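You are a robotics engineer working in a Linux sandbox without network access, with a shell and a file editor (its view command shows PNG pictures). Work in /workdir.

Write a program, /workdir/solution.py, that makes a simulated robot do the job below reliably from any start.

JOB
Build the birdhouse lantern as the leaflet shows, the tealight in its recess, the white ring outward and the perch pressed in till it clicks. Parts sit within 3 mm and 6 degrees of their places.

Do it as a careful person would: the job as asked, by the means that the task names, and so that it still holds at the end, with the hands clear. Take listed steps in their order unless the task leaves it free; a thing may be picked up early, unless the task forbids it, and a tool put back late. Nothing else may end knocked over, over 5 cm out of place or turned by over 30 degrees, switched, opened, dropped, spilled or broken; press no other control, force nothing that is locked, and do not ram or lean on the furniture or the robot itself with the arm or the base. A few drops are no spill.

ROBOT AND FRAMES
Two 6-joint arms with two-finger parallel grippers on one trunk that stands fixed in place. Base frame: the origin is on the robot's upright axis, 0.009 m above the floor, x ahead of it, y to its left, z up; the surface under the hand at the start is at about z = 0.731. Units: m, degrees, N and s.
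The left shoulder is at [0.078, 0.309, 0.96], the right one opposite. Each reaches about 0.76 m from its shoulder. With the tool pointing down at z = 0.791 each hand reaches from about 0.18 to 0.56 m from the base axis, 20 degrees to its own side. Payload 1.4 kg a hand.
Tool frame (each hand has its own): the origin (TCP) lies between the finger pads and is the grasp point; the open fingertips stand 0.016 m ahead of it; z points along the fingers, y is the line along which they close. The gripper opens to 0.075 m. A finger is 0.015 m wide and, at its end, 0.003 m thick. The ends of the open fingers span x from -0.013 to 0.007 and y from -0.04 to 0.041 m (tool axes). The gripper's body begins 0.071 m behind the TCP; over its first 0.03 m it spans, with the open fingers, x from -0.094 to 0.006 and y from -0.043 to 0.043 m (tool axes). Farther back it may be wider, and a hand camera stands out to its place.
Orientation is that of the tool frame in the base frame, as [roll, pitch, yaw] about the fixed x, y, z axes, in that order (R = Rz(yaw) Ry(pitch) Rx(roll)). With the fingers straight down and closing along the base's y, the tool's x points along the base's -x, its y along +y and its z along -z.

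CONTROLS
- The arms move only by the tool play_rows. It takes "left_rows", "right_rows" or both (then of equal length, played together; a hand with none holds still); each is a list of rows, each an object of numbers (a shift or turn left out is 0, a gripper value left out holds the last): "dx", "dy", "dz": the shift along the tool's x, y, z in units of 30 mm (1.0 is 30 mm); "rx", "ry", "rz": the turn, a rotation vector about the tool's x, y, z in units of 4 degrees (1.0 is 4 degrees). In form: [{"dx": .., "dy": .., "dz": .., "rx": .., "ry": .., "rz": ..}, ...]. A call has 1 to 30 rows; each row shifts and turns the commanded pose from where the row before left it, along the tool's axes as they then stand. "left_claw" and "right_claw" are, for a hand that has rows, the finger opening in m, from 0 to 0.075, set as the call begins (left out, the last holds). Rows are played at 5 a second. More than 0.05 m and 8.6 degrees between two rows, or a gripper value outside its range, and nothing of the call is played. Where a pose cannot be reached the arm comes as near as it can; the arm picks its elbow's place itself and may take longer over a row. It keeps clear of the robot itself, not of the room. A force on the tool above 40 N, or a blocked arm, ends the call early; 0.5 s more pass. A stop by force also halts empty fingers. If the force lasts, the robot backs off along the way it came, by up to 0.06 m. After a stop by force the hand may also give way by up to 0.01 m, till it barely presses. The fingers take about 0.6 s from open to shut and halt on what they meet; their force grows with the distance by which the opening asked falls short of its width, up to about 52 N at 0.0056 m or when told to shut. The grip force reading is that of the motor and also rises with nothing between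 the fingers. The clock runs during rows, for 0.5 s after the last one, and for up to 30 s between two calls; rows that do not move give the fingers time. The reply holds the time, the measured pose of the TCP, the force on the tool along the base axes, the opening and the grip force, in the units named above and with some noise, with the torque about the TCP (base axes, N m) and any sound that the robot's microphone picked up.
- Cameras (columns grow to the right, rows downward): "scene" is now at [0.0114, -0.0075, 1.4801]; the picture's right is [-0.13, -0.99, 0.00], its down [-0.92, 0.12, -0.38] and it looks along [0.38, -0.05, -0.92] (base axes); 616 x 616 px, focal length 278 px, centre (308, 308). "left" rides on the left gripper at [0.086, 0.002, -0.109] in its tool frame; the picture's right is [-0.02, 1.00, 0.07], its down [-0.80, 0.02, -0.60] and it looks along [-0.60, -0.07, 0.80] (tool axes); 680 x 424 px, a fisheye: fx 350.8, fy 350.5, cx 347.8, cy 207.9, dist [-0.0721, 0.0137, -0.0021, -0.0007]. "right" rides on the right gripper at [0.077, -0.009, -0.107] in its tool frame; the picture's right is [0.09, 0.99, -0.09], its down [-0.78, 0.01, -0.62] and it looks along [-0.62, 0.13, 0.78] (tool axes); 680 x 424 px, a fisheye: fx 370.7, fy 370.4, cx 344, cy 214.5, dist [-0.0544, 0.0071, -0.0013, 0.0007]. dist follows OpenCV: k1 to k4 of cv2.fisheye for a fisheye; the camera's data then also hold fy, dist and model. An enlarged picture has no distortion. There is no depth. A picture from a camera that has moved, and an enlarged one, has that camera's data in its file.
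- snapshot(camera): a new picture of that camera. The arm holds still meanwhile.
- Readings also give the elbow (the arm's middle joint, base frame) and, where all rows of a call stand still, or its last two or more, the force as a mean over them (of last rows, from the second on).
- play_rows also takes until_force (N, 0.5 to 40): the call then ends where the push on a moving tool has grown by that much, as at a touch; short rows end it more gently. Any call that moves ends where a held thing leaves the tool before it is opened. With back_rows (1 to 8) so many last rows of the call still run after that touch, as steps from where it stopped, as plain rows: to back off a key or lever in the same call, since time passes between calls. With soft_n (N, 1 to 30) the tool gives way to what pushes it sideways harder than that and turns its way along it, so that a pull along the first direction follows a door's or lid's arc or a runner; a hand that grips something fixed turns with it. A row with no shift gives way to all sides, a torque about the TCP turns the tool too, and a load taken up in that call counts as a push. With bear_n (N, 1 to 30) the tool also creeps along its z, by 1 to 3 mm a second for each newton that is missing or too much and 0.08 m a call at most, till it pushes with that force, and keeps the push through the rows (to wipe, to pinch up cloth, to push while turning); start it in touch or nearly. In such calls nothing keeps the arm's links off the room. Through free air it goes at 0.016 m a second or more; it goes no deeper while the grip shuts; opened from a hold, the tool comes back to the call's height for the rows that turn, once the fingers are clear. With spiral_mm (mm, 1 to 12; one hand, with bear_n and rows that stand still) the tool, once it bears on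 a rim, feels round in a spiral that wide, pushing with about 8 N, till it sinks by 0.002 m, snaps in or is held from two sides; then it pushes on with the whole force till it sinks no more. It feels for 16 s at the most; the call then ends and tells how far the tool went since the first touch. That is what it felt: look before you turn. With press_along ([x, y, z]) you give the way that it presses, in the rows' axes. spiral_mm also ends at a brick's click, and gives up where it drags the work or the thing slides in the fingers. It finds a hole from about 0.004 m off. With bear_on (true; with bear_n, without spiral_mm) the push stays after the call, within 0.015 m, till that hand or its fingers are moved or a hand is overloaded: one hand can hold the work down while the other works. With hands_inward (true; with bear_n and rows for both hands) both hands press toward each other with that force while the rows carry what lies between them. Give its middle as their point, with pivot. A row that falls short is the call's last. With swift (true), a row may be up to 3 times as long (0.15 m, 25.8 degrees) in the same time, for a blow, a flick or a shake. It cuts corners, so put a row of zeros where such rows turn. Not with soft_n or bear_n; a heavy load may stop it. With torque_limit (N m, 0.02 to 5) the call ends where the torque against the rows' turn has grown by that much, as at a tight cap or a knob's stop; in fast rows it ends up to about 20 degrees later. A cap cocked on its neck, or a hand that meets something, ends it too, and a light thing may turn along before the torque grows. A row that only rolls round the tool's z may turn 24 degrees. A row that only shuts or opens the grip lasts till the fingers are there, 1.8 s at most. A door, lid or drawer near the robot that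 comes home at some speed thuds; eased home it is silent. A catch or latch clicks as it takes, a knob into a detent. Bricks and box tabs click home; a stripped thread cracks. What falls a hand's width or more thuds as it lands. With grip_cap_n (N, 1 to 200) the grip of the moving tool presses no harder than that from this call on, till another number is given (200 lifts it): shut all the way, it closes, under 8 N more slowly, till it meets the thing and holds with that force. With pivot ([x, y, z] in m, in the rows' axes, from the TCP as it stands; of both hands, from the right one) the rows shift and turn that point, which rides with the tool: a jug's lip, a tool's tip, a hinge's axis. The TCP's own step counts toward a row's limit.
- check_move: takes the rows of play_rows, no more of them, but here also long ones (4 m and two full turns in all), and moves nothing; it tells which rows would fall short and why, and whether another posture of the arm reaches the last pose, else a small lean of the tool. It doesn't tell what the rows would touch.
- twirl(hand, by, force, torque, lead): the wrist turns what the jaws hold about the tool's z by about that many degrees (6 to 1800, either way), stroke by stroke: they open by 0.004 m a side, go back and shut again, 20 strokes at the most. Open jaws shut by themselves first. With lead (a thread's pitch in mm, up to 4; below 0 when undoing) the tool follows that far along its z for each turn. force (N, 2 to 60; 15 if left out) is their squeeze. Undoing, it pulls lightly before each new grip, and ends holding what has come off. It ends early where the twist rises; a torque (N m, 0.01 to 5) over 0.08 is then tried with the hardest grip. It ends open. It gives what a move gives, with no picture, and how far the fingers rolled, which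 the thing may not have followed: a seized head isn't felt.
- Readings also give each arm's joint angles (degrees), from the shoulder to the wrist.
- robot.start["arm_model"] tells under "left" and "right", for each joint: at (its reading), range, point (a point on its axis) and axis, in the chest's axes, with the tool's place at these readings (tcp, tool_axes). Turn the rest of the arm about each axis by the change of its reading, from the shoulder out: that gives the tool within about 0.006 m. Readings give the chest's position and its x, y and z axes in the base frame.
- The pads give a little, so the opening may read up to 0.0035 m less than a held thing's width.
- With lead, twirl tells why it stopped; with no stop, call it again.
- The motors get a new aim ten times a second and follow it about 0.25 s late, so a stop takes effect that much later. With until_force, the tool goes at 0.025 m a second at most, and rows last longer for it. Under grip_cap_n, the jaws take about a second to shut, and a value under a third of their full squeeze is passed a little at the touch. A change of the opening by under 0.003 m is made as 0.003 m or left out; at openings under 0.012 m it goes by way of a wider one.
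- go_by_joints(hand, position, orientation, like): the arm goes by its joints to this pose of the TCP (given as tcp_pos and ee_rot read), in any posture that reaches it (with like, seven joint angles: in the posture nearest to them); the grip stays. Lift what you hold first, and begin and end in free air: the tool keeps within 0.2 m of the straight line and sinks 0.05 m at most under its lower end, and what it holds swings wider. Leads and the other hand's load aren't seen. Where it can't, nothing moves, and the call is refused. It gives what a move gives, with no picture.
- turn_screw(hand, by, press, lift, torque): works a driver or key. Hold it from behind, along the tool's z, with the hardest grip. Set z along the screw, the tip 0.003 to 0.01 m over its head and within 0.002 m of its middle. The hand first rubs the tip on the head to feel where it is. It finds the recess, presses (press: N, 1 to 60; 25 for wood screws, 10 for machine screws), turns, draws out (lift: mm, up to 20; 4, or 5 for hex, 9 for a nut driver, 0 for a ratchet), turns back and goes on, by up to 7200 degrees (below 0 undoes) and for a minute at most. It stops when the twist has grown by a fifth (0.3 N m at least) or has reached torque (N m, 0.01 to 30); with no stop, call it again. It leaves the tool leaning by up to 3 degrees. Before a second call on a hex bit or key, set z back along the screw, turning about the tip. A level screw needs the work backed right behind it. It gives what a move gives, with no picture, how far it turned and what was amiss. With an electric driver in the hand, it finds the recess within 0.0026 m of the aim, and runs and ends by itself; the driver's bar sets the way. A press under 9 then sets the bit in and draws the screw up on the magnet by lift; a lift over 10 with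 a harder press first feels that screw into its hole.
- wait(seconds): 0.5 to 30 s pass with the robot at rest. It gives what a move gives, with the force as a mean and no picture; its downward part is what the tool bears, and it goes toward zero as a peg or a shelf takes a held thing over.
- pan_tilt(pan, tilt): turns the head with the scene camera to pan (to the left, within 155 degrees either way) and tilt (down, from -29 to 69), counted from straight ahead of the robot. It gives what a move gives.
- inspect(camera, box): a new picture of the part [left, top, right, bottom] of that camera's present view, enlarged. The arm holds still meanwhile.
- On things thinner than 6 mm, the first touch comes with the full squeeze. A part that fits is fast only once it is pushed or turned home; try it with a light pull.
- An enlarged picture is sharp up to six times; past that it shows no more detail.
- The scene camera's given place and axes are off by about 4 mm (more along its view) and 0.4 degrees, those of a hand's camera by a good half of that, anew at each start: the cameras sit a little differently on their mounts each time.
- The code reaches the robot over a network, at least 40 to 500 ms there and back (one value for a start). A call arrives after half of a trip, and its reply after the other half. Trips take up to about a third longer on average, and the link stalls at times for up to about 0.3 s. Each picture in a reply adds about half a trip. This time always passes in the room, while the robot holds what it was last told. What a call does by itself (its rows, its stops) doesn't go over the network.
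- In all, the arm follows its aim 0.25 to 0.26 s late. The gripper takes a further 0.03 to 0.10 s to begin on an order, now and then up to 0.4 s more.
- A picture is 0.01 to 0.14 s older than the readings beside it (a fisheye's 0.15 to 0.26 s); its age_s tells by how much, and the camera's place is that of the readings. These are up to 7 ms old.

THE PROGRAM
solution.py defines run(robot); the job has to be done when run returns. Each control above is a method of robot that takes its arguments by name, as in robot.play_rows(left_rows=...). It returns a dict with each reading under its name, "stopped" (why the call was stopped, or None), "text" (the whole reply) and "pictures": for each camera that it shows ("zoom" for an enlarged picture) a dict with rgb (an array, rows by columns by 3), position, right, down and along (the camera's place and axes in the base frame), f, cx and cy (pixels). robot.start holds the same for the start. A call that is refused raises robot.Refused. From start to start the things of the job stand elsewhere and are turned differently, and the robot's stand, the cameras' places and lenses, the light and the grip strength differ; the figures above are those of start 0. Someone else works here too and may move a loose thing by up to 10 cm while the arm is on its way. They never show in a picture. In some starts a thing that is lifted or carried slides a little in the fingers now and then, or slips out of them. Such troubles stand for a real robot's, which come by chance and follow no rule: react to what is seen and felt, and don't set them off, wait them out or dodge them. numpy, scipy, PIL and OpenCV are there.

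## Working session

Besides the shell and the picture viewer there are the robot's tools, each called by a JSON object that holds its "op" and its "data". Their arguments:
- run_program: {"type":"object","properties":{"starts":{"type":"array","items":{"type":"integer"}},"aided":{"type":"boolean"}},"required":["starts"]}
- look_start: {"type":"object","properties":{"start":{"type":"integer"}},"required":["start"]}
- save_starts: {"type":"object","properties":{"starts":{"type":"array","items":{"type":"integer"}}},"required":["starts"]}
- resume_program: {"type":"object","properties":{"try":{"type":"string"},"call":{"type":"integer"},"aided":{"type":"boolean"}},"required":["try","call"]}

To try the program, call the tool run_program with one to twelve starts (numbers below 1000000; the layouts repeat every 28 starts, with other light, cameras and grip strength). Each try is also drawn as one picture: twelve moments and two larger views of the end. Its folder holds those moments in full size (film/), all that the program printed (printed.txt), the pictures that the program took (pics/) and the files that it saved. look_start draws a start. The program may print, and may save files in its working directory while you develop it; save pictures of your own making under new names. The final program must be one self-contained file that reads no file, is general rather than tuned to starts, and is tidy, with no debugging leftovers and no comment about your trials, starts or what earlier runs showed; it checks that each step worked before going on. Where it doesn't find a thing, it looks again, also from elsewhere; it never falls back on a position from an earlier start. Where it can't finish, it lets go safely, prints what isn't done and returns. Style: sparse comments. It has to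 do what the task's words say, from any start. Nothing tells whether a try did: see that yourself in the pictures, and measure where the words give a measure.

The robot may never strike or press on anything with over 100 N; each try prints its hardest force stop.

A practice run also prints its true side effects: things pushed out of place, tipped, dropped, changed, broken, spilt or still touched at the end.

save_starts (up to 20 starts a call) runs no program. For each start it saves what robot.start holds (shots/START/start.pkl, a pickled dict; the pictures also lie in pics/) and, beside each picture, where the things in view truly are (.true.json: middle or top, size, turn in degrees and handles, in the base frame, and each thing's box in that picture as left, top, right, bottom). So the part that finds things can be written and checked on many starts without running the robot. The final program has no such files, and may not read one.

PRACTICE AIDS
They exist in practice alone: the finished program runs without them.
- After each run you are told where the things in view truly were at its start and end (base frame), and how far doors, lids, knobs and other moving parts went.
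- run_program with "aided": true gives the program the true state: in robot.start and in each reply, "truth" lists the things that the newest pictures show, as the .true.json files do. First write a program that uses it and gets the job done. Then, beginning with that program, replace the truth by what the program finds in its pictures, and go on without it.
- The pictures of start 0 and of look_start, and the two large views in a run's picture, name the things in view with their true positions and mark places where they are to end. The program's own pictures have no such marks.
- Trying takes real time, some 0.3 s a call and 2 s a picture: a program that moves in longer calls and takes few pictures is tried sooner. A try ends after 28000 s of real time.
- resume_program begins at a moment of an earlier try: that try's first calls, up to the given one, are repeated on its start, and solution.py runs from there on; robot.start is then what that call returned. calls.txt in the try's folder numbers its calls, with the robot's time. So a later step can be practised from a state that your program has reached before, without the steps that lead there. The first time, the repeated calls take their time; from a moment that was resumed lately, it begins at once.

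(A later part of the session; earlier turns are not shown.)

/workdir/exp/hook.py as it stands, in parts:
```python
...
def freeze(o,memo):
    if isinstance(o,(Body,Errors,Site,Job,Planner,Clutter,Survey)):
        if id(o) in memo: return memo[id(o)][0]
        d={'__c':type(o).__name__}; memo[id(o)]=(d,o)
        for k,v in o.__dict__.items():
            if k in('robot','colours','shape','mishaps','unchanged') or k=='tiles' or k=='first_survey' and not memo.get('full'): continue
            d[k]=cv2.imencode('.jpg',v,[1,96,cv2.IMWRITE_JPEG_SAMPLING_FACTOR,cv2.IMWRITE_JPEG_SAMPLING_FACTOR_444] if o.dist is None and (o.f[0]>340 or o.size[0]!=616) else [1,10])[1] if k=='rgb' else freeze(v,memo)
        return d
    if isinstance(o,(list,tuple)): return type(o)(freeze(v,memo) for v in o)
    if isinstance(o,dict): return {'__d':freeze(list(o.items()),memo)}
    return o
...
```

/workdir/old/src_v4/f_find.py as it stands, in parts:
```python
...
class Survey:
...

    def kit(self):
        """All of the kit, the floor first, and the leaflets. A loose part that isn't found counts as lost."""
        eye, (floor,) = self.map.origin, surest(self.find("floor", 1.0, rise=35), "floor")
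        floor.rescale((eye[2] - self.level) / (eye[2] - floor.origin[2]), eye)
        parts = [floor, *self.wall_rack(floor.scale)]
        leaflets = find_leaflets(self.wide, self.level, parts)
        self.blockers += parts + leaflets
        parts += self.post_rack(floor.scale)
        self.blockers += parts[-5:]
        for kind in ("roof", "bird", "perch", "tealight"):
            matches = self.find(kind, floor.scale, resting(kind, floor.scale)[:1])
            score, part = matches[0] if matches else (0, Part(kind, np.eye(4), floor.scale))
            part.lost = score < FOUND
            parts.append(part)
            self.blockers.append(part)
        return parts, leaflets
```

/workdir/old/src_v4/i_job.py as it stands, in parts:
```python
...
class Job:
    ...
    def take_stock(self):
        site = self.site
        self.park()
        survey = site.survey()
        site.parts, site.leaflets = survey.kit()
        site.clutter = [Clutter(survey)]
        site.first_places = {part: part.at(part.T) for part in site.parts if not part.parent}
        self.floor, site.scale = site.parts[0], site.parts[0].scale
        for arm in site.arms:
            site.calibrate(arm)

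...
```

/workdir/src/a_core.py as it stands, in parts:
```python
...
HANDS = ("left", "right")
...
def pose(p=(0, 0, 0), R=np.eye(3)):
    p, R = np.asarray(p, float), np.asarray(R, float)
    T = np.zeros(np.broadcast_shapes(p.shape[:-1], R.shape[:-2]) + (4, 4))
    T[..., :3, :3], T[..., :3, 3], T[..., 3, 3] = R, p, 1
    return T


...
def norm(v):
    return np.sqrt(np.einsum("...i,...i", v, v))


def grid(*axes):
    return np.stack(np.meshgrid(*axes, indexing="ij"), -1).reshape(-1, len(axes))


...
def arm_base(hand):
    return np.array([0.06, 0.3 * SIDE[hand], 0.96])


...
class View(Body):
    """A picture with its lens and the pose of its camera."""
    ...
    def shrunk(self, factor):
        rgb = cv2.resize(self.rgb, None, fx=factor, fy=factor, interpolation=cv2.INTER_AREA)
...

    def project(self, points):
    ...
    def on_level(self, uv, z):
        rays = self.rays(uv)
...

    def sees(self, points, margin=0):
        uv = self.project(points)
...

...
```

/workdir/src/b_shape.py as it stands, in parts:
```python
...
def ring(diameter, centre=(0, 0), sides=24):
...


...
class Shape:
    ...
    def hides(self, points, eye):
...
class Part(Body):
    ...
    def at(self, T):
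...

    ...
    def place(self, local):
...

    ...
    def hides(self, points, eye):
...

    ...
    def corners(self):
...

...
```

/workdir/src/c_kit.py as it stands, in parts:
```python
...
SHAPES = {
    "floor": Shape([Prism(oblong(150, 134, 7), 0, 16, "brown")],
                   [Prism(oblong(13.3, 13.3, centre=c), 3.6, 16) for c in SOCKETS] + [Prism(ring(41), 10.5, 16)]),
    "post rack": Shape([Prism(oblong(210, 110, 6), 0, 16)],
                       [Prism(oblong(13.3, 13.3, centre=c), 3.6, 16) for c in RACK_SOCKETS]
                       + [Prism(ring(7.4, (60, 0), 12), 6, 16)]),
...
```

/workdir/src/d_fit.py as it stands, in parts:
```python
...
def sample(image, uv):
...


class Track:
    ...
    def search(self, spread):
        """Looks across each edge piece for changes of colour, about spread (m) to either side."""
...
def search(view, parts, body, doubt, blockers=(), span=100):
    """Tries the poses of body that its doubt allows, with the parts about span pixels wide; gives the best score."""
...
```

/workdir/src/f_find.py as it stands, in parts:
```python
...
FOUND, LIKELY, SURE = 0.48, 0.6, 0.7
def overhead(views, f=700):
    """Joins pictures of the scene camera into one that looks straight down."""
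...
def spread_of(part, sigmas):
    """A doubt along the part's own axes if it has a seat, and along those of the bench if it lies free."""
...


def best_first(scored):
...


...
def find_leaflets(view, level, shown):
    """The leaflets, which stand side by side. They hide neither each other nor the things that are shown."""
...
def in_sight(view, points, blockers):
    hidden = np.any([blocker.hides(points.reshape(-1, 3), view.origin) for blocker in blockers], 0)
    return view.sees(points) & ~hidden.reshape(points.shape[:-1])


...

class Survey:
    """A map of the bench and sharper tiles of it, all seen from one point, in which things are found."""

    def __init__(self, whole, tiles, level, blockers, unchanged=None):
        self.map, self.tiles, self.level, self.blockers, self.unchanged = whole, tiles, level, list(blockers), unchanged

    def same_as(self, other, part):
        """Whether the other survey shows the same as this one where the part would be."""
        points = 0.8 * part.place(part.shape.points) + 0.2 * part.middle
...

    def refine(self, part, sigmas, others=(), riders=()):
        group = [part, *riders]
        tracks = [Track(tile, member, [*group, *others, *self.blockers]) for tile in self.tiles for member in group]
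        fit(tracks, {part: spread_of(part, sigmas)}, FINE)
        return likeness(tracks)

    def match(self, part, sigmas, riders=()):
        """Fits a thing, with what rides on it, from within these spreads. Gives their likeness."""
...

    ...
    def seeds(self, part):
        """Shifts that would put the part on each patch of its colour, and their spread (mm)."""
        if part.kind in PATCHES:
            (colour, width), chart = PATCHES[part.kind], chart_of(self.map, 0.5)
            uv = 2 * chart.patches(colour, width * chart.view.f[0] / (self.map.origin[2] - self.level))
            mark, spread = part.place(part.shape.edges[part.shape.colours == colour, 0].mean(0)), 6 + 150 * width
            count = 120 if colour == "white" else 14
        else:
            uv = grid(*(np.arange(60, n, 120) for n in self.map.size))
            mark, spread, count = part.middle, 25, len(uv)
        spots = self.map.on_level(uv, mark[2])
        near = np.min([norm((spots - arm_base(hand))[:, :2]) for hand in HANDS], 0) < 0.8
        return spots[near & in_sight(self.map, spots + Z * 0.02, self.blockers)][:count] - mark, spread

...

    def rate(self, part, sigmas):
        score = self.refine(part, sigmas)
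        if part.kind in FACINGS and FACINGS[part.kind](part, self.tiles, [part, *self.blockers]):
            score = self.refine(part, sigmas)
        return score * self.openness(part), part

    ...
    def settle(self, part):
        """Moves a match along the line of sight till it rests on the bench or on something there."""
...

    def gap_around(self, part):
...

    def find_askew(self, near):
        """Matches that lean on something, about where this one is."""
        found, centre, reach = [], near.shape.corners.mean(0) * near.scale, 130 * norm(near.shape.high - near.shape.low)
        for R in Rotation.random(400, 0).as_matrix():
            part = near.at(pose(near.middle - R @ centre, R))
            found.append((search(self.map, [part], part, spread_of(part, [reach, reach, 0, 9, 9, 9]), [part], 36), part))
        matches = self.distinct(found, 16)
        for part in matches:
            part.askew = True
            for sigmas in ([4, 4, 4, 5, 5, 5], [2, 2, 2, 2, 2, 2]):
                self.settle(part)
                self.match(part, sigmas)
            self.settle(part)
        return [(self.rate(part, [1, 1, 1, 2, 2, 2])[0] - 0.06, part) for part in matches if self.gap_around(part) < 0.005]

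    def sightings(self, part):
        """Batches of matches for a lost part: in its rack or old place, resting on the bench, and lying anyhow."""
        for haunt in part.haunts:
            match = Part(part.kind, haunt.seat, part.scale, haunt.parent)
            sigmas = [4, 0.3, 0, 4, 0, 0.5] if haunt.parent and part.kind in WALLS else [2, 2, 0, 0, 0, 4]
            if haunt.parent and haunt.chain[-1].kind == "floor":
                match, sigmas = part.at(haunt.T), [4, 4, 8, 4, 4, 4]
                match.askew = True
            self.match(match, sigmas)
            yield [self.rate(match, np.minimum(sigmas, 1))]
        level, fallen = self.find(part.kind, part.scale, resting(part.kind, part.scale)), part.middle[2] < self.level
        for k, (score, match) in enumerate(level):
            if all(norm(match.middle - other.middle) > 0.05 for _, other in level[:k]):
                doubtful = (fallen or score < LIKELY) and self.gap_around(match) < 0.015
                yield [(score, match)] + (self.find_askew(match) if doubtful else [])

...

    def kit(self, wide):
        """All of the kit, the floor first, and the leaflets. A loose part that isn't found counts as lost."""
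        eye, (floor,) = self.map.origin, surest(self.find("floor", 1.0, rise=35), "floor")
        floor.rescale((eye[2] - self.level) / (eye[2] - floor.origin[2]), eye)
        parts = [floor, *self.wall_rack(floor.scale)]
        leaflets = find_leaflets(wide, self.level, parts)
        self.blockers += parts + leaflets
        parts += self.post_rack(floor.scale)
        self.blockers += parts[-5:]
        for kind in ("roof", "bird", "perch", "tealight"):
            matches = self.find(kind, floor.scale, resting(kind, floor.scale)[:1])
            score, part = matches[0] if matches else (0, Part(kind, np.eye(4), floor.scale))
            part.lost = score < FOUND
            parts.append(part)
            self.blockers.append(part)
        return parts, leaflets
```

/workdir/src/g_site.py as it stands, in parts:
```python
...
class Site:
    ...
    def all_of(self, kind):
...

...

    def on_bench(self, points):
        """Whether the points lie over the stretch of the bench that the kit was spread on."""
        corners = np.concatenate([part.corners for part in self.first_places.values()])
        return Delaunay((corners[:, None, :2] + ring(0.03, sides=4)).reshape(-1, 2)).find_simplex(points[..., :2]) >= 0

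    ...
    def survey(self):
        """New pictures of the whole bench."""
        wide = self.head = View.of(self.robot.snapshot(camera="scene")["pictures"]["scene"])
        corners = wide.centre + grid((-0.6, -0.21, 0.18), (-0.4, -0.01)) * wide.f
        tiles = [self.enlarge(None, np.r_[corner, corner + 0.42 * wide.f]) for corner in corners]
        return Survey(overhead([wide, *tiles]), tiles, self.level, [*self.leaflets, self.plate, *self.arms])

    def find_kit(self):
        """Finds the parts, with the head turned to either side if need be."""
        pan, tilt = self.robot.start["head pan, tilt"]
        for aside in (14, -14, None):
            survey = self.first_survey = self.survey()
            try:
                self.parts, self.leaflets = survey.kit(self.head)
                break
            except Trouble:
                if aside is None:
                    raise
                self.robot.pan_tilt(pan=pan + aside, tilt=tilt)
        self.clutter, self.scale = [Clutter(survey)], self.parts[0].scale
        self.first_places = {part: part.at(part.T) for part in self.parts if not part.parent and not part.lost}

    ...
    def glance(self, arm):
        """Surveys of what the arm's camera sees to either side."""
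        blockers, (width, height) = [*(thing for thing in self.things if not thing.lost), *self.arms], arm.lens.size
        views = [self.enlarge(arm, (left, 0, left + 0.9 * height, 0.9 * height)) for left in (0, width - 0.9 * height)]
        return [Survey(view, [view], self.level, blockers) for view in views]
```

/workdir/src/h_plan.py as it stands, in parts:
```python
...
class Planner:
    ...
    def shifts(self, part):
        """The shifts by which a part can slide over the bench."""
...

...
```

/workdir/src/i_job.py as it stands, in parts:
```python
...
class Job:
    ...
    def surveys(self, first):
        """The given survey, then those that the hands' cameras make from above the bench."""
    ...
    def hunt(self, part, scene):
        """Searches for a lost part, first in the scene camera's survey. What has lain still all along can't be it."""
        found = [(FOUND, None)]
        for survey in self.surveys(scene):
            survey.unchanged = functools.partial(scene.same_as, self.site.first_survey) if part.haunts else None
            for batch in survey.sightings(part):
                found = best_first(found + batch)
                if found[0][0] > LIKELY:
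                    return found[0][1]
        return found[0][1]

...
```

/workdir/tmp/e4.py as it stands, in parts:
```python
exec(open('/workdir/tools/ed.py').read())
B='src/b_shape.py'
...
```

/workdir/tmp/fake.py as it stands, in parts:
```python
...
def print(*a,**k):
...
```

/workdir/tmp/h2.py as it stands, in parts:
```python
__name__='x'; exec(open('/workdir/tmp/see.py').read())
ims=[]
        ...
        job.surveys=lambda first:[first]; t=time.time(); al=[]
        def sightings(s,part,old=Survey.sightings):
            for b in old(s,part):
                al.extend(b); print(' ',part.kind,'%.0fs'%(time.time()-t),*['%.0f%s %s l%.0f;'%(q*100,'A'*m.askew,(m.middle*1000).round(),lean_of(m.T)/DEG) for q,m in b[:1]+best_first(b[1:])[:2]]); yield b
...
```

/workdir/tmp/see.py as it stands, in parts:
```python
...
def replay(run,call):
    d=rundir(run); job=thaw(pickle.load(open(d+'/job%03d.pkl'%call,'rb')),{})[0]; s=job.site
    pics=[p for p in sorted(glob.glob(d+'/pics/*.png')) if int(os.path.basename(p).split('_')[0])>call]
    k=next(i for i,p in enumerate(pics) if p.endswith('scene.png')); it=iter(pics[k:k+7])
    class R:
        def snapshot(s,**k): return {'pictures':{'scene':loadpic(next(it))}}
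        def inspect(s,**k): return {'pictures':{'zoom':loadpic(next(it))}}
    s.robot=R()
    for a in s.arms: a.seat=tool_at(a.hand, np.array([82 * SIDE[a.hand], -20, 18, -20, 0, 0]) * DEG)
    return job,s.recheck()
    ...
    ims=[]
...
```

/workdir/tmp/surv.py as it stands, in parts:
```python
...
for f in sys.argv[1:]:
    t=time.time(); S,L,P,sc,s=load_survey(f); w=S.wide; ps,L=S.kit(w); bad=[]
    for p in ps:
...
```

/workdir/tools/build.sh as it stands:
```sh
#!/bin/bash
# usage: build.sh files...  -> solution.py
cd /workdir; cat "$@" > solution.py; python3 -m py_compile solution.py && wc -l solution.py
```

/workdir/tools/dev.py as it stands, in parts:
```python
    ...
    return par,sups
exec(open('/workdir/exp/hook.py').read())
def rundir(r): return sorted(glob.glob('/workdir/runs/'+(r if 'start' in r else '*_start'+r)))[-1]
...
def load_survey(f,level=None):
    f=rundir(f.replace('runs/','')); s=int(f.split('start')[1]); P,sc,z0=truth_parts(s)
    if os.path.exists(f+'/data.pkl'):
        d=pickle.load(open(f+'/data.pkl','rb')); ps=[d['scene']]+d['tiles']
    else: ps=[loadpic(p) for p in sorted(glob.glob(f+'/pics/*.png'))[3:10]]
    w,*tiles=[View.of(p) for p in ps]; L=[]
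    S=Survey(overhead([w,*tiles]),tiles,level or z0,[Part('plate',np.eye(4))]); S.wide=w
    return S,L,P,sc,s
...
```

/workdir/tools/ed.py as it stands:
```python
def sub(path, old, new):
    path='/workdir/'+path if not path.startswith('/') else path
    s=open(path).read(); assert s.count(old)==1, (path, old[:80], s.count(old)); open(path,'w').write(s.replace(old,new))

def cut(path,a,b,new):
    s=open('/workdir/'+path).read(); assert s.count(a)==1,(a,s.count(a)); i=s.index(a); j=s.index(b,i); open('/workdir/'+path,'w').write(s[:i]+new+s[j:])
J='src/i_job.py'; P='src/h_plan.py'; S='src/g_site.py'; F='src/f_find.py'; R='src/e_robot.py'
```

View /workdir/tmp/a.png

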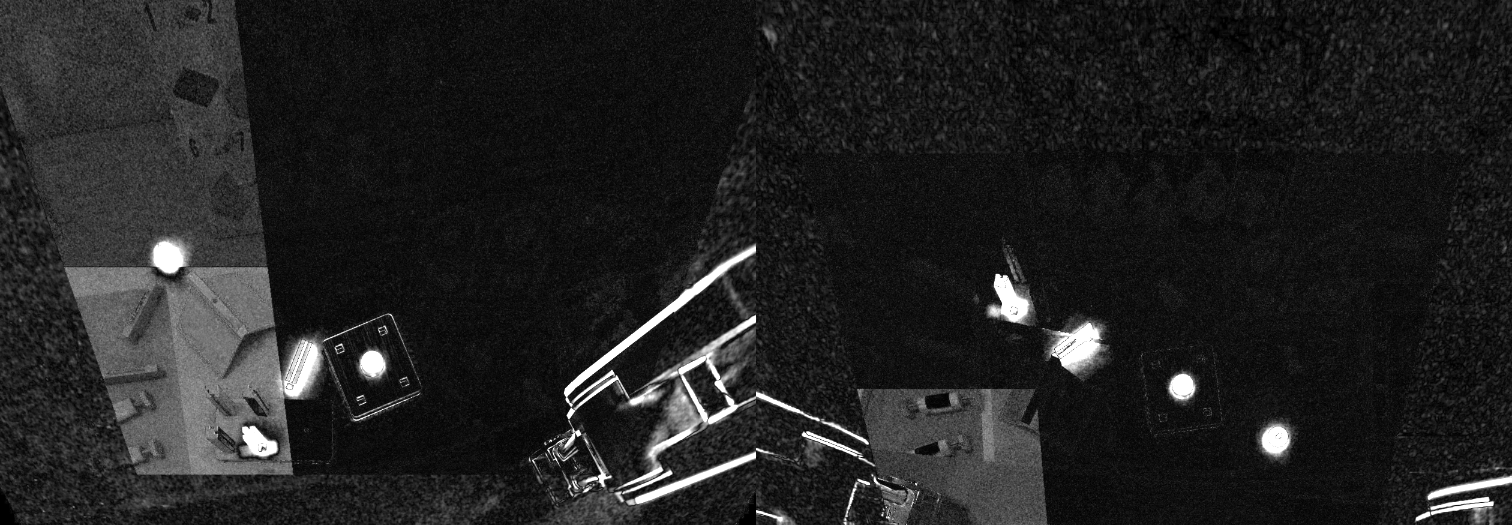

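```bash
cd /workdir && sed -n '/^class Prism/,/^class Part/p' src/b_shape.py; python3 - <<'E'
exec(open('/workdir/tools/dev.py').read())
print({k:len(s.points) for k,s in SHAPES.items()})
E
```

```text
class Prism:
    """An outline (mm, anticlockwise) drawn out from low to high along the third of its axes."""

    def __init__(self, outline, low, high, colour=None, axes=np.eye(3)):
        self.outline, self.axes, self.colour = np.asarray(outline, float) / 1000, np.asarray(axes, float), colour
        self.low = np.r_[self.outline.min(0), low / 1000]
        self.high = np.r_[self.outline.max(0), high / 1000]
        self.cell = max((self.high - self.low)[:2].max() / 700, 5e-5)
        cells = (self.outline - self.low[:2]) / self.cell + 2
        mask = np.zeros(np.ceil(cells.max(0)[::-1] + 3).astype(int), np.uint8)
        cv2.fillPoly(mask, [np.round(cells * 16).astype(np.int32)], 1, shift=4)
        inner, outer = (cv2.distanceTransform(m, cv2.DIST_L2, 5) for m in (mask, 1 - mask))
        self.field = np.where(mask, 1 - inner, outer) * self.cell

    def distance(self, points, endless=False):
        p = points @ self.axes.T
        near = np.clip(p[..., :2], self.low[:2], self.high[:2])
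        i = ((near - self.low[:2]) / self.cell + 2.5).astype(int)
        flat, beyond = self.field[i[..., 1], i[..., 0]], norm(p[..., :2] - near)
        flat = np.where(beyond > 0, np.hypot(np.maximum(flat, 0), beyond), flat)
        along = np.maximum(self.low[2] - p[..., 2], p[..., 2] - self.high[2]) - endless
        return np.minimum(np.maximum(flat, along), 0) + np.hypot(np.maximum(flat, 0), np.maximum(along, 0))

    def chords(self, start, step):
        """Where the lines start + t * step enter and leave the prism's box, for t in 0..1."""
        o, d = start @ self.axes.T, step @ self.axes.T
        d = np.where(abs(d) < 1e-9, 1e-9, d)
        a, b = (self.low - o) / d, (self.high - o) / d
        return np.maximum(np.minimum(a, b).max(-1), 0), np.minimum(np.maximum(a, b).min(-1), 1)

    def edges(self, hollow=False, piece=0.005):
        """Short pieces of the edges: middle, half length as a vector, and both faces' normals."""
        corners = np.c_[self.outline, np.zeros(len(self.outline))]
        sides = np.roll(corners, -1, 0) - corners
        normals = unit(np.cross(sides, Z)) * (-1 if hollow else 1)
        lines = []
        for k, (p, side, n) in enumerate(zip(corners, sides, normals)):
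            lines += [(p + Z * self.low[2], side, n, -Z), (p + Z * self.high[2], side, n, Z),
                      (p + Z * self.low[2], Z * (self.high[2] - self.low[2]), n, normals[k - 1])]
        pieces = []
        for p, side, a, b in lines:
            count = max(1, round(norm(side) / piece))
            pieces += [(p + side * (k + 0.5) / count, side / count / 2, a, b) for k in range(count)]
        return np.array(pieces) @ self.axes


class Shape:
    """Prisms joined together, less those that are cut out of them."""

    def __init__(self, solids, cuts=()):
        self.solids, self.cuts = solids, cuts
        groups = [p.edges() for p in solids] + [p.edges(hollow=True) for p in cuts]
        colours = np.repeat([str(p.colour) for p in (*solids, *cuts)], [len(g) for g in groups])
        edges = np.concatenate(groups)
        keep = abs(self.distance(edges[:, 0])) < 4e-4
        self.edges, self.colours = edges[keep], colours[keep]
        ends = np.concatenate([self.edges[:, 0] + sign * self.edges[:, 1] for sign in (1, -1)])
        self.low, self.high = ends.min(0), ends.max(0)
        self.corners = np.array(list(itertools.product(*zip(self.low, self.high))))
        self.points = ends[np.unique(np.round(ends / 0.008), axis=0, return_index=True)[1]]

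    def distance(self, points):
        d = np.min([p.distance(points) for p in self.solids], 0)
        return np.max([d] + [-p.distance(points, p.low[2] == self.solids[0].low[2]) for p in self.cuts], 0)

    def hides(self, points, eye):
        hidden = np.zeros(len(points), bool)
        for prism in self.solids:
            enter, leave = prism.chords(points, eye - points)
            k = np.flatnonzero((leave > enter) & ~hidden)
            if len(k):
                t = enter[k, None] + (leave - enter)[k, None] * np.linspace(0.02, 0.98, 14)
                probes = points[k, None] + t[..., None] * (eye - points)[k, None]
                hidden[k] = self.distance(probes).min(1) < -2.5e-4
        return hidden


class Part(Body):
{'floor': 256, 'post rack': 248, 'wall rack': 284, 'tealight': 51, 'post': 78, 'low wall': 54, 'gable wall': 67, 'entrance wall': 70, 'perch': 43, 'roof': 227, 'bird': 74, 'leaflet': 473, 'plate': 928, 'finger': 69, 'thumb': 69, 'palm': 429}
```

```bash
cd /workdir && cp -r src old/src_v7 && python3 - <<'E'
exec(open('tools/ed.py').read())
cut(F,'class Survey:','    def refine(','''def changes(now, then):
    """A picture that is white where two pictures from one place differ by more than their exposure."""
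    ratio = np.log(np.divide(*(cv2.GaussianBlur(view.rgb + 30.0, (0, 0), 2) for view in (now, then))))
    return View(np.uint8(255 * (abs(ratio - np.median(ratio, (0, 1))) > 0.06)), now.seat, now.f, now.centre)


class Traces:
    """Where a lost part may lie: near the kit, and hidden from the scene camera or changed since its first survey."""

    def __init__(self, site, scene):
        self.view = overhead(list(map(changes, scene.views, site.first_survey.views))).shrunk(0.25)
        points = self.view.on_level(grid(*map(range, self.view.size[::-1]))[:, ::-1], scene.level + 0.01)
        near = site.on_bench(points, 0.2)
        near[near] = (self.view.rgb.max(-1).ravel()[near] > 60) | ~in_sight(self.view, points[near], scene.blockers)
        self.mask = cv2.dilate(np.float32(near).reshape(self.view.size[::-1]), None)

    def fit(self, part, shifts=np.zeros((1, 3))):
        points = part.place(part.shape.points[::3]) + shifts[:, None]
        return sample(self.mask, self.view.project(points)).mean(1) > 0.7


class Survey:
    """Pictures of the bench from one point, in which things are found. The later ones are sharper tiles of the first."""

    def __init__(self, views, level, blockers):
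        self.map, self.tiles = (overhead(views), views[1:]) if views[1:] else (views[0], views)
        self.views, self.level, self.blockers, self.traces = views, level, list(blockers), None

''')
cut(F,'''            uv = grid(*(np.arange(60, n, 120)''','    def rate(','''            pitch = 30 if self.traces else 120
            uv = grid(*(np.arange(pitch / 2, n, pitch) for n in self.map.size))
            mark, spread, count = part.middle, pitch / 4.8, len(uv)
        spots = self.map.on_level(uv, mark[2])
        near = np.min([norm((spots - arm_base(hand))[:, :2]) for hand in HANDS], 0) < 0.8
        if self.traces and near.any():
            near &= self.traces.cover(part, spots - mark) > 0.55
        return spots[near][in_sight(self.map, spots[near] + Z * 0.02, self.blockers)][:count] - mark, spread

    def distinct(self, found, count=8):
        kept = []
        for _, part in best_first(found):
            if len(kept) < count and all(norm(part.corners - p.corners).max() > 0.006 for p in kept):
                if not self.traces or self.traces.cover(part) > 0.75:
                    kept.append(part)
        return kept

''')
sub(F,'''    def fit(self, part, shifts=np.zeros((1, 3))):
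        points = part.place(part.shape.points[::3]) + shifts[:, None]
        return sample(self.mask, self.view.project(points)).mean(1) > 0.7
''','''    def cover(self, part, shifts=np.zeros((1, 3))):
        """The share of the part that lies in such places, for each shift of it."""
        points = 0.8 * part.place(part.shape.points[::3]) + 0.2 * part.middle
        return sample(self.mask, self.view.project(points + shifts[:, None])).mean(1)
''')
cut(F,'    def find_askew(','    def sightings(','''    def prop(self, part):
        """Fits a match that rests on something else."""
        part.askew = True
        for sigmas in ([4, 4, 4, 5, 5, 5], [2, 2, 2, 2, 2, 2]):
            self.settle(part)
            self.match(part, sigmas)
        self.settle(part)
        return self.rate(part, [1, 1, 1, 2, 2, 2])[0] * (self.gap_around(part) < 0.005), part

    def find_askew(self, near):
        """Matches that lie or lean on something, about where this one is."""
        found, centre, reach = [], near.shape.corners.mean(0) * near.scale, 130 * norm(near.shape.high - near.shape.low)
        for R in Rotation.random(400, 0).as_matrix():
            part = near.at(pose(near.middle - R @ centre, R))
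            found.append((search(self.map, [part], part, spread_of(part, [reach, reach, 0, 9, 9, 9]), [part], 36), part))
        matches = map(self.prop, [copy.copy(near), *self.distinct(found, 16)])
        return [(score - (0.08 if k else 0.03), part) for k, (score, part) in enumerate(matches)]

''')
sub(F,'    def kit(self, wide):','    def kit(self):')
sub(F,'find_leaflets(wide, self.level, parts)','find_leaflets(self.views[0], self.level, parts)')
sub(S,'survey.kit(self.head)','survey.kit()')
sub(S,'Survey(overhead([wide, *tiles]), tiles, self.level,','Survey([wide, *tiles], self.level,')
sub(S,'Survey(view, [view], self.level, blockers)','Survey([view], self.level, blockers)')
sub(S,'def on_bench(self, points):','def on_bench(self, points, margin=0.03):')
sub(S,'ring(0.03, sides=4)','ring(margin, sides=4)')
cut(J,'''        """Searches for a lost part, first in the scene''','            for batch in','''        """Searches for a lost part, first in the scene camera's survey."""
        found, traces = [(FOUND, None)], Traces(self.site, scene) if part.haunts else None
        for survey in self.surveys(scene):
            survey.traces = traces
''')
sub('exp/hook.py',"'unchanged') or k=='tiles' or","'traces','map') or k=='tiles' or")
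sub('tools/dev.py',"Survey(overhead([w,*tiles]),tiles,level or z0,","Survey([w,*tiles],level or z0,")
sub('tmp/surv.py','S.kit(w)','S.kit()')
sub('tmp/see.py',"    s.robot=R()\n","    s.robot=R(); s.first_survey=load_survey(run)[0]\n")
E
grep -n "Survey\|\.kit(" tmp/fake.py | head; python3 tmp/h2.py 042_start17:81 042_start4:67 042_start5:35; grep -h -B0 "HUNT" runs/04[0-2]_start*/log.txt | cut -c1-120 | head -40; grep -l HUNT runs/0[34]*/log.txt | tr '\n' ' '
```

```text
  post 1s 19 [311.  88. 783.] l0;
  post 21s 95 [422. -25. 743.] l90;
  post 1s 31 [456. 265. 780.] l0;
  post 30s 89 [447. 211. 776.] l0; 89A [442. 209. 786.] l3; 61A [435. 208. 788.] l15;
  tealight 1s 7 [489.  66. 761.] l0;
  tealight 11s 80 [409.  43. 761.] l0; 84A [401.  42. 763.] l178; 83A [401.  42. 776.] l2;
HUNT c39 tealight / 11 75 None [718.  65. 753.] lean 0  1s
--
HUNT c59 tealight / 11 8 76 None [721.  65. 751.] lean 0  1s
--
HUNT c80 tealight / 9 7 7 76 None [724.  63. 751.] lean 0  1s
--
HUNT c766 perch / 3 3 97 None [439. -92. 726.] lean 0  2s
--
HUNT c936 bird / 8 53 47 -6 / 0 25 18 23 / 0 28 27 / 0 34 15 25 / 0 32 32 36 / 0 30 26 27 / 0 33 32 31 34 / 11 61 69 / 1
--
HUNT c381 gable wall / 87 wall rack [715. 107. 814.] lean 6  0s
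--
HUNT c525 roof / 49 87 None [536. 204. 783.] lean 0  5s
--
HUNT c526 gable wall / 82 wall rack [ 539. -357.  801.] lean 6  0s
--
HUNT c462 roof / 10 90 None [592. 256. 777.] lean 0  7s
--
HUNT c52 tealight / 9 64 65 37 28 40 27 / 0 26 34 39 / 0 25 42 40 47 43 33 / 0 32 36 38 36 / 0 30 31 40 43 44 / 0 37 41 
--
HUNT c420 gable wall / 87 wall rack [527.  49. 806.] lean 6  0s
--
HUNT c44 tealight / 12 74 None [704.  76. 751.] lean 0  11s
--
HUNT c69 tealight / 12 15 76 None [704.  69. 750.] lean 0  10s
--
HUNT c491 low wall / 19 95 None [ 390. -299.  723.] lean 90  1s
--
HUNT c93 post / 19 52 8 / 0 78 None [381. 651. 743.] lean 90  56s
--
HUNT c220 post / 19 0 53 8 / 0 75 None [377. 654. 740.] lean 90  43s
--
HUNT c237 post / 20 0 0 52 8 / 0 75 None [377. 654. 740.] lean 90  50s
--
HUNT c466 entrance wall / 13 42 40 39 89 None [493. -66. 801.] lean 45 askew 74s
--
HUNT c686 bird / 9 78 None [427.  85. 739.] lean 90  2s
--
HUNT c79 post / 31 52 55 20 54 0 / 49 61 None [265. 788. 743.] lean 90  65s
--
runs/040_start11/log.txt runs/040_start15/log.txt runs/041_start20/log.txt runs/041_start23/log.txt runs/041_start25/log.txt runs/041_start3/log.txt runs/042_start11/log.txt runs/042_start17/log.txt runs/042_start25/log.txt runs/042_start4/log.txt runs/042_start5/log.txt 
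```

View /workdir/tmp/a.png

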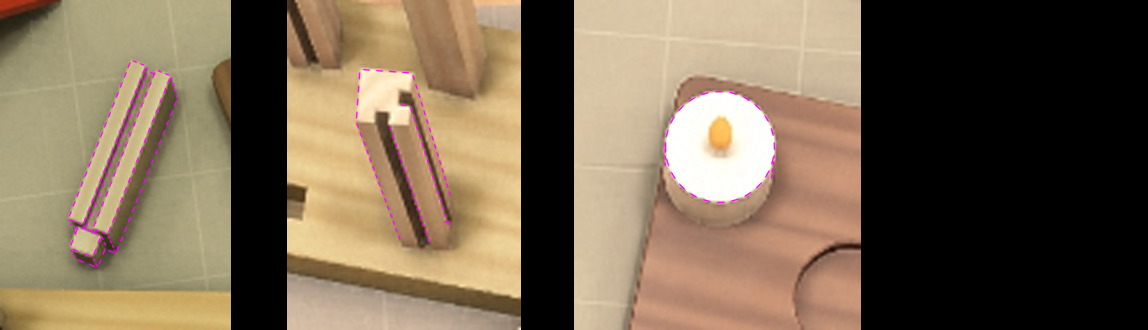

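```bash
cd /workdir && python3 - <<'E'
exec(open('tools/ed.py').read())
cut(F,'    def __init__(self, site, scene):','    def cover(','''    def __init__(self, site, scene, kind):
        view = self.view = overhead(list(map(changes, scene.views, site.first_survey.views))).shrunk(0.25)
        points = view.on_level(np.indices(view.size).T, scene.level + 0.024)
        suspect = (view.rgb.max(-1) > 60) | ~in_sight(view, points, scene.blockers)
        twins = [part for part in site.all_of(kind) if not part.lost]
        self.mask = cv2.dilate(np.float32(suspect), None) * site.on_bench(points, 0.2) * in_sight(view, points, twins)

''')
sub(F,'''    hidden = np.any([blocker.hides(points.reshape(-1, 3), view.origin) for blocker in blockers], 0)
    return view.sees(points) & ~hidden.reshape(points.shape[:-1])
''','''    hidden = [blocker.hides(points.reshape(-1, 3), view.origin).reshape(points.shape[:-1]) for blocker in blockers]
    return view.sees(points) & ~np.any(hidden, 0)
''')
sub(J,'Traces(self.site, scene)','Traces(self.site, scene, part.kind)')
sub(F,'''        found, centre, reach = [], near''','''        if (upon := self.prop(copy.copy(near)))[0] > 0.8:
            return [upon]
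        found, centre, reach = [], near''')
sub(F,'''        matches = map(self.prop, [copy.copy(near), *self.distinct(found, 16)])
        return [(score - (0.08 if k else 0.03), part) for k, (score, part) in enumerate(matches)]
''','''        return [(score - 0.06, part) for score, part in (upon, *map(self.prop, self.distinct(found, 16)))]
''')
sub(F,'''                doubtful = (fallen or score < LIKELY) and self.gap_around(match) < 0.015
                yield [(score, match)] + (self.find_askew(match) if doubtful else [])''','''                room = self.gap_around(match)
                doubtful = room < (0.015 if fallen or score < LIKELY else -0.003)
                yield [(score + (0.03 if room > -0.003 else -0.1), match)] + (self.find_askew(match) if doubtful else [])''')
E
python3 tmp/h2.py 042_start17:81 042_start4:67 042_start5:35 $(for s in 042_start11:491 042_start25:466 042_start25:686 040_start11:766 040_start11:936 041_start23:462 041_start25:52 ; do r=${s%:*}; c=$(ls runs/$r/job*.pkl | sed 's/.*job0*//; s/.pkl//' | sort -n | awk -v c=${s#*:} '$1<c' | tail -1); grep -q "HUNT c${s#*:}" runs/$r/log.txt && echo $r:$c; done)
```

```text
  post 1s 19 [311.  88. 783.] l0;
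  post 12s 98 [422. -25. 743.] l90;
  post 1s 31 [456. 265. 780.] l0;
  post 10s 60 [402. 158. 743.] l90; 99A [401. 156. 750.] l79;
  tealight 1s 7 [489.  66. 761.] l0;
  tealight 3s 70 [409.  43. 761.] l0; 86A [401.  42. 776.] l2;
  low wall 1s 19 [ 479. -409.  764.] l7;
  low wall 1s 98 [ 390. -299.  723.] l90;
  entrance wall 1s 13 [ 495. -257.  805.] l4;
  entrance wall 22s 12 [544. 139. 736.] l90; 42A [460.  91. 799.] l145; 42A [457.  93. 801.] l33;
  entrance wall 40s 3 [ 471. -236.  736.] l90; 56A [ 399. -211.  806.] l32; 40A [ 371. -204.  811.] l63;
  entrance wall 61s -8 [572. -97. 736.] l90; 88A [495. -66. 798.] l45; 36A [497. -69. 797.] l135;
  bird 1s 9 [447.  43. 758.] l0;
  bird 2s 81 [427.  85. 739.] l90;
  perch 1s 3 [ 322. -184.  726.] l0;
  perch 1s 3 [ 363. -231.  726.] l0;
  perch 2s 100 [439. -92. 726.] l0;
  bird 1s 8 [ 602. -274.  743.] l0;
  bird 1s 56 [ 675. -169.  726.] l90;
  roof 1s 10 [552. 225. 777.] l0;
  roof 3s 93 [592. 256. 777.] l0;
  tealight 1s 11 [ 522. -413.  757.] l0;
  tealight 2s 75 [ 561. -474.  757.] l0;
```

View /workdir/tmp/a.png

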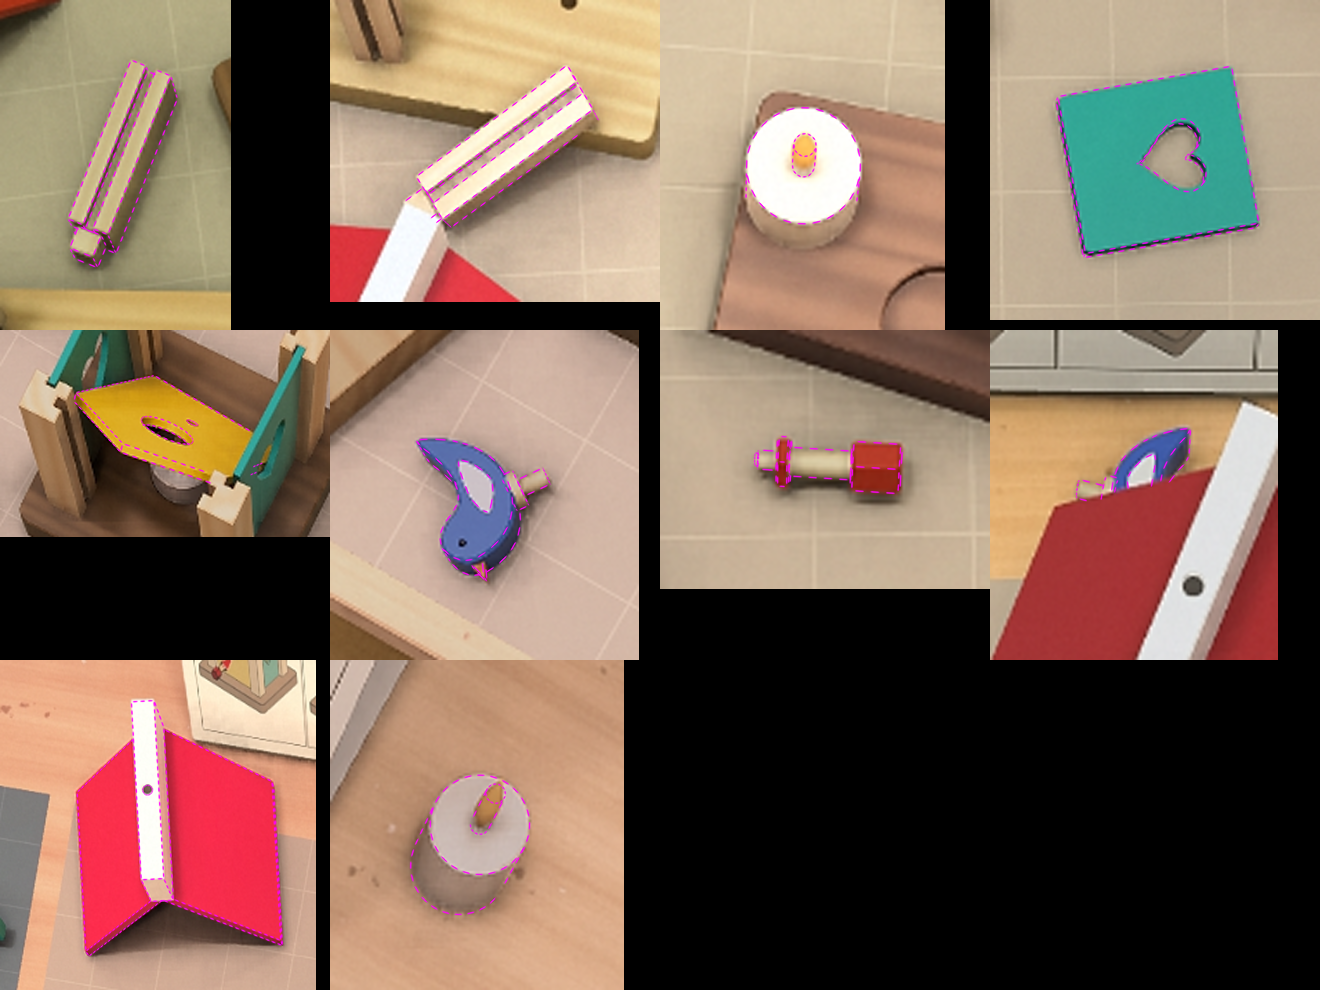

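```bash
cd /workdir && L=$(for s in $(seq 0 27); do ls -d runs/0[34]*_start$s 2>/dev/null | while read d; do [ -f $d/look001.pkl ] && [ $(ls $d/pics | grep -c _zoom.png) -gt 20 ] && grep -q "^PLAN c[0-9][0-9] \|^DRAG c[0-9][0-9] " $d/log.txt && basename $d; done | head -1; done); echo $L | wc -w; set -- $L; (timeout 570 python3 tmp/surv.py ${@:1:14} > tmp/o1 2>&1 & timeout 570 python3 tmp/surv.py ${@:15} > tmp/o2 2>&1; wait); cat tmp/o1 tmp/o2; tools/build.sh src/*.py exp/hook.py
```

```text
26
0 1.000 fl98 ga49/29 wa85 po74 ro75/19 bi87/00 pe91/38 te77/36 3 24s
1 1.000 fl96 ga49/26 wa86 po71 ro82/28 bi65 pe89/33 te73/33 3 23s
2 0.984 fl98 ga53/25 wa79 po92 ro81/24 bi91/00 pe93/38 te77/36 3 21s
3 0.997 fl98 ga46/14 wa71 po94 ro82/25 bi75/00 pe88/33 te85/26 2 21s
4 0.982 fl98 ga42/23 wa75 po83 ro91/23 bi91/19 pe88/45 te79/34 3 26s
5 0.991 fl97 ga55/25 wa81 po81 ro95/21 bi89 pe92/38 te81/39 3 22s
6 0.998 fl97 ga41/38 wa84 po86 ro88/27 bi81/19 pe87/29 te78/35 2 20s
7 0.993 fl98 ga47/36 wa92 po83 ro93/31 bi66/00 pe88/38 te75/34 3 23s
8 0.999 fl83 ga56/28 wa83 po80 ro89/21 bi81 pe90/40 te77/36 3 24s
9 0.977 fl99 ga46/19 wa84 po77 ro75/21 bi74/00 pe93/39 te82/47 3 22s
10 0.993 fl99 ga44/29 wa82 po67 ro92/27 bi85/17 pe96/45 te72/31 3 24s
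11 0.977 fl99 ga45/22 wa93 po82 ro87/25 bi73/00 pe94/30 te80/37 3 25s
12 1.001 fl97 ga43/17 wa76 po86 ro92/24 bi77/00 pe89/37 te79/37 3 26s
13 0.986 fl98 ga54/24 wa83 po93 ro79/28 bi84 pe92/49 te83/32 2 20s
14 0.986 fl98 ga56/22 wa83 po72 ro68/19 bi72/35 pe89/41 te81/32 3 23s
15 0.992 fl90 ga44/32 wa72 po86 ro91/24 bi57 pe90/39 te79/35 2 28s
16 0.992 fl98 ga60/23 wa80 po89 ro91/29 bi73 pe95/48 te80/35 2 22s
17 0.992 fl79 ga58/19 wa80 po81 ro93/09 bi87/08 pe90/30 te69/19 2 21s
18 0.992 fl94 ga50/20 wa80 po65 ro81/24 bi73/17 pe86/42 te77/27 3 23s
20 0.986 fl87 ga52/23 wa84 po82 ro72/22 bi68/19 pe89/26 te82/26 3 23s
21 0.995 fl97 ga45/22 wa92 po76 ro88/22 bi74 pe91/36 te81/21 3 25s
22 0.987 fl98 ga38/20 wa73 po86 ro92/20 bi72 pe91/42 te68/23 2 22s
23 0.993 fl98 ga42/22 wa80 po87 ro91/28 bi72 pe92/31 te75/23 3 22s
24 0.991 fl94 ga57/28 wa85 po84 ro83/27 bi70/19 pe88/43 te79/31 3 27s
25 0.991 fl98 ga48/24 wa89 po86 ro86/37 bi76/23 pe93/40 te74/51 1 22s
27 0.999 fl97 ga49/20 wa76 po82 ro92/20 bi88 pe90/44 te71/35 3 23s
2709 solution.py
```

{"op": "run_program", "data": {"starts": [54,39,35,36,40,41,42,47,50,32,33,45]}}

```text
start 54: the simulator could not run this start; take another

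start 39: the simulator could not run this start; take another

start 35: the simulator could not run this start; take another

start 36: the simulator could not run this start; take another

start 40: the simulator could not run this start; take another

start 41: the simulator could not run this start; take another

start 42: the simulator could not run this start; take another

start 47: the simulator could not run this start; take another

start 50: the simulator could not run this start; take another

start 32: the program did not end by itself; ended at 7 s after 9 calls; force stops 0; side effects: none; picture: runs/046_start32/film.png
truly, at the start (base frame, m): birdhouse floor middle [0.352, -0.044, 0.748], turned -166.0 degrees; corner post middle [0.455, 0.263, 0.787], turned 85.0 degrees; corner post middle [0.517, 0.258, 0.787], turned -87.0 degrees; corner post middle [0.451, 0.207, 0.787], turned 1.0 degrees; corner post middle [0.513, 0.202, 0.787], turned 172.0 degrees; entrance wall middle [0.553, -0.152, 0.803], turned -77.0 degrees; low wall middle [0.494, -0.165, 0.783], turned 103.0 degrees; low wall middle [0.517, -0.268, 0.783], turned 103.0 degrees; gable wall middle [0.576, -0.255, 0.803], turned -77.0 degrees; roof middle [0.299, 0.188, 0.776], turned -109.0 degrees; wooden bird middle [0.503, -0.007, 0.763], turned -128.0 degrees; battery tealight middle [0.284, -0.22, 0.758], turned 136.0 degrees; perch middle [0.429, -0.234, 0.747], turned -69.0 degrees; warp roller middle [0.28, 0.373, 0.756], turned 14.0 degrees; warp roller middle [0.191, 0.381, 0.756], turned 25.0 degrees; spring comb middle [0.369, 0.376, 0.757], turned -11.0 degrees
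truly, at the end (base frame, m): birdhouse floor middle [0.352, -0.044, 0.748], turned -166.0 degrees; corner post middle [0.455, 0.263, 0.787], turned 85.0 degrees; corner post middle [0.517, 0.258, 0.787], turned -87.0 degrees; corner post middle [0.451, 0.207, 0.787], turned 1.0 degrees; corner post middle [0.513, 0.202, 0.787], turned 172.0 degrees; entrance wall middle [0.553, -0.152, 0.803], turned -77.0 degrees; low wall middle [0.494, -0.165, 0.783], turned 103.0 degrees; low wall middle [0.517, -0.268, 0.783], turned 103.0 degrees; gable wall middle [0.576, -0.255, 0.803], turned -77.0 degrees; roof middle [0.299, 0.188, 0.776], turned -109.0 degrees; wooden bird middle [0.503, -0.007, 0.763], turned -128.0 degrees; battery tealight middle [0.284, -0.22, 0.758], turned 136.0 degrees; perch middle [0.429, -0.234, 0.747], turned -69.0 degrees; bead cup middle [0.144, 0.518, 0.751], turned -29.0 degrees; thumb nut middle [0.147, 0.642, 0.748], turned -130.0 degrees; warp roller middle [0.191, 0.381, 0.756], turned 25.0 degrees

start 33: the program did not end by itself; ended at 12 s after 9 calls; force stops 0; side effects: none; picture: runs/046_start33/film.png
truly, at the start (base frame, m): birdhouse floor middle [0.367, -0.013, 0.754], turned 86.0 degrees; corner post middle [0.547, 0.338, 0.797], turned -96.0 degrees; corner post middle [0.615, 0.338, 0.797], turned -85.0 degrees; corner post middle [0.547, 0.277, 0.797], turned 90.0 degrees; corner post middle [0.615, 0.277, 0.797], turned -180.0 degrees; entrance wall middle [0.59, -0.033, 0.814], turned -86.0 degrees; low wall middle [0.524, -0.037, 0.792], turned 94.0 degrees; low wall middle [0.532, -0.152, 0.792], turned 94.0 degrees; gable wall middle [0.597, -0.147, 0.814], turned -86.0 degrees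; roof middle [0.396, 0.235, 0.784], turned 116.0 degrees; wooden bird middle [0.475, -0.254, 0.77], turned 73.0 degrees; battery tealight middle [0.497, 0.065, 0.764], turned 15.0 degrees; perch middle [0.42, -0.177, 0.753], turned -74.0 degrees; napkin holder middle [0.457, -0.493, 0.759], turned -75.0 degrees; warp roller middle [0.388, 0.407, 0.761], turned -27.0 degrees; post rack middle [0.581, 0.256, 0.754], turned -90.0 degrees
truly, at the end (base frame, m): birdhouse floor middle [0.367, -0.013, 0.754], turned 86.0 degrees; corner post middle [0.547, 0.338, 0.797], turned -96.0 degrees; corner post middle [0.615, 0.338, 0.797], turned -85.0 degrees; corner post middle [0.547, 0.277, 0.797], turned 90.0 degrees; corner post middle [0.615, 0.277, 0.797], turned -180.0 degrees; entrance wall middle [0.59, -0.033, 0.814], turned -86.0 degrees; low wall middle [0.524, -0.037, 0.792], turned 94.0 degrees; low wall middle [0.532, -0.152, 0.792], turned 94.0 degrees; gable wall middle [0.597, -0.147, 0.814], turned -86.0 degrees; roof middle [0.396, 0.235, 0.784], turned 116.0 degrees; wooden bird middle [0.475, -0.254, 0.77], turned 73.0 degrees; battery tealight middle [0.497, 0.065, 0.764], turned 15.0 degrees; perch middle [0.42, -0.177, 0.753], turned -74.0 degrees; warp roller middle [0.301, 0.48, 0.761], turned 0.0 degrees; bead cup middle [0.274, 0.628, 0.756], turned -36.0 degrees; warp roller middle [0.388, 0.407, 0.761], turned -27.0 degrees

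start 45: the program did not end by itself; ended at 10 s after 9 calls; force stops 0; side effects: none; picture: runs/046_start45/film.png
truly, at the start (base frame, m): birdhouse floor middle [0.374, -0.148, 0.741], turned -178.0 degrees; corner post middle [0.329, 0.142, 0.783], turned 68.0 degrees; corner post middle [0.39, 0.118, 0.783], turned -107.0 degrees; corner post middle [0.307, 0.087, 0.783], turned 165.0 degrees; corner post middle [0.368, 0.062, 0.783], turned 61.0 degrees; entrance wall middle [0.464, -0.442, 0.8], turned -110.0 degrees; low wall middle [0.442, -0.315, 0.778], turned 70.0 degrees; low wall middle [0.404, -0.42, 0.778], turned 70.0 degrees; gable wall middle [0.502, -0.337, 0.8], turned -110.0 degrees; roof middle [0.54, 0.065, 0.771], turned -68.0 degrees; wooden bird middle [0.215, -0.395, 0.757], turned 22.0 degrees; battery tealight middle [0.695, 0.127, 0.752], turned 35.0 degrees; perch middle [0.329, -0.332, 0.74], turned -71.0 degrees; post rack middle [0.33, 0.056, 0.741], turned -112.0 degrees; wall rack middle [0.455, -0.379, 0.743], turned -110.0 degrees; warp roller middle [0.38, 0.323, 0.748], turned -5.0 degrees
truly, at the end (base frame, m): birdhouse floor middle [0.374, -0.148, 0.741], turned -178.0 degrees; corner post middle [0.329, 0.142, 0.783], turned 68.0 degrees; corner post middle [0.39, 0.118, 0.783], turned -107.0 degrees; corner post middle [0.307, 0.087, 0.783], turned 165.0 degrees; corner post middle [0.368, 0.062, 0.783], turned 61.0 degrees; entrance wall middle [0.464, -0.442, 0.8], turned -110.0 degrees; low wall middle [0.442, -0.315, 0.778], turned 70.0 degrees; low wall middle [0.404, -0.42, 0.778], turned 70.0 degrees; gable wall middle [0.502, -0.337, 0.8], turned -110.0 degrees; roof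 middle [0.54, 0.065, 0.771], turned -68.0 degrees; wooden bird middle [0.215, -0.395, 0.757], turned 22.0 degrees; battery tealight middle [0.695, 0.127, 0.752], turned 35.0 degrees; perch middle [0.329, -0.332, 0.74], turned -71.0 degrees; napkin holder middle [0.228, -0.613, 0.747], turned -99.0 degrees; bead cup middle [0.414, 0.498, 0.744], turned -105.0 degrees
```

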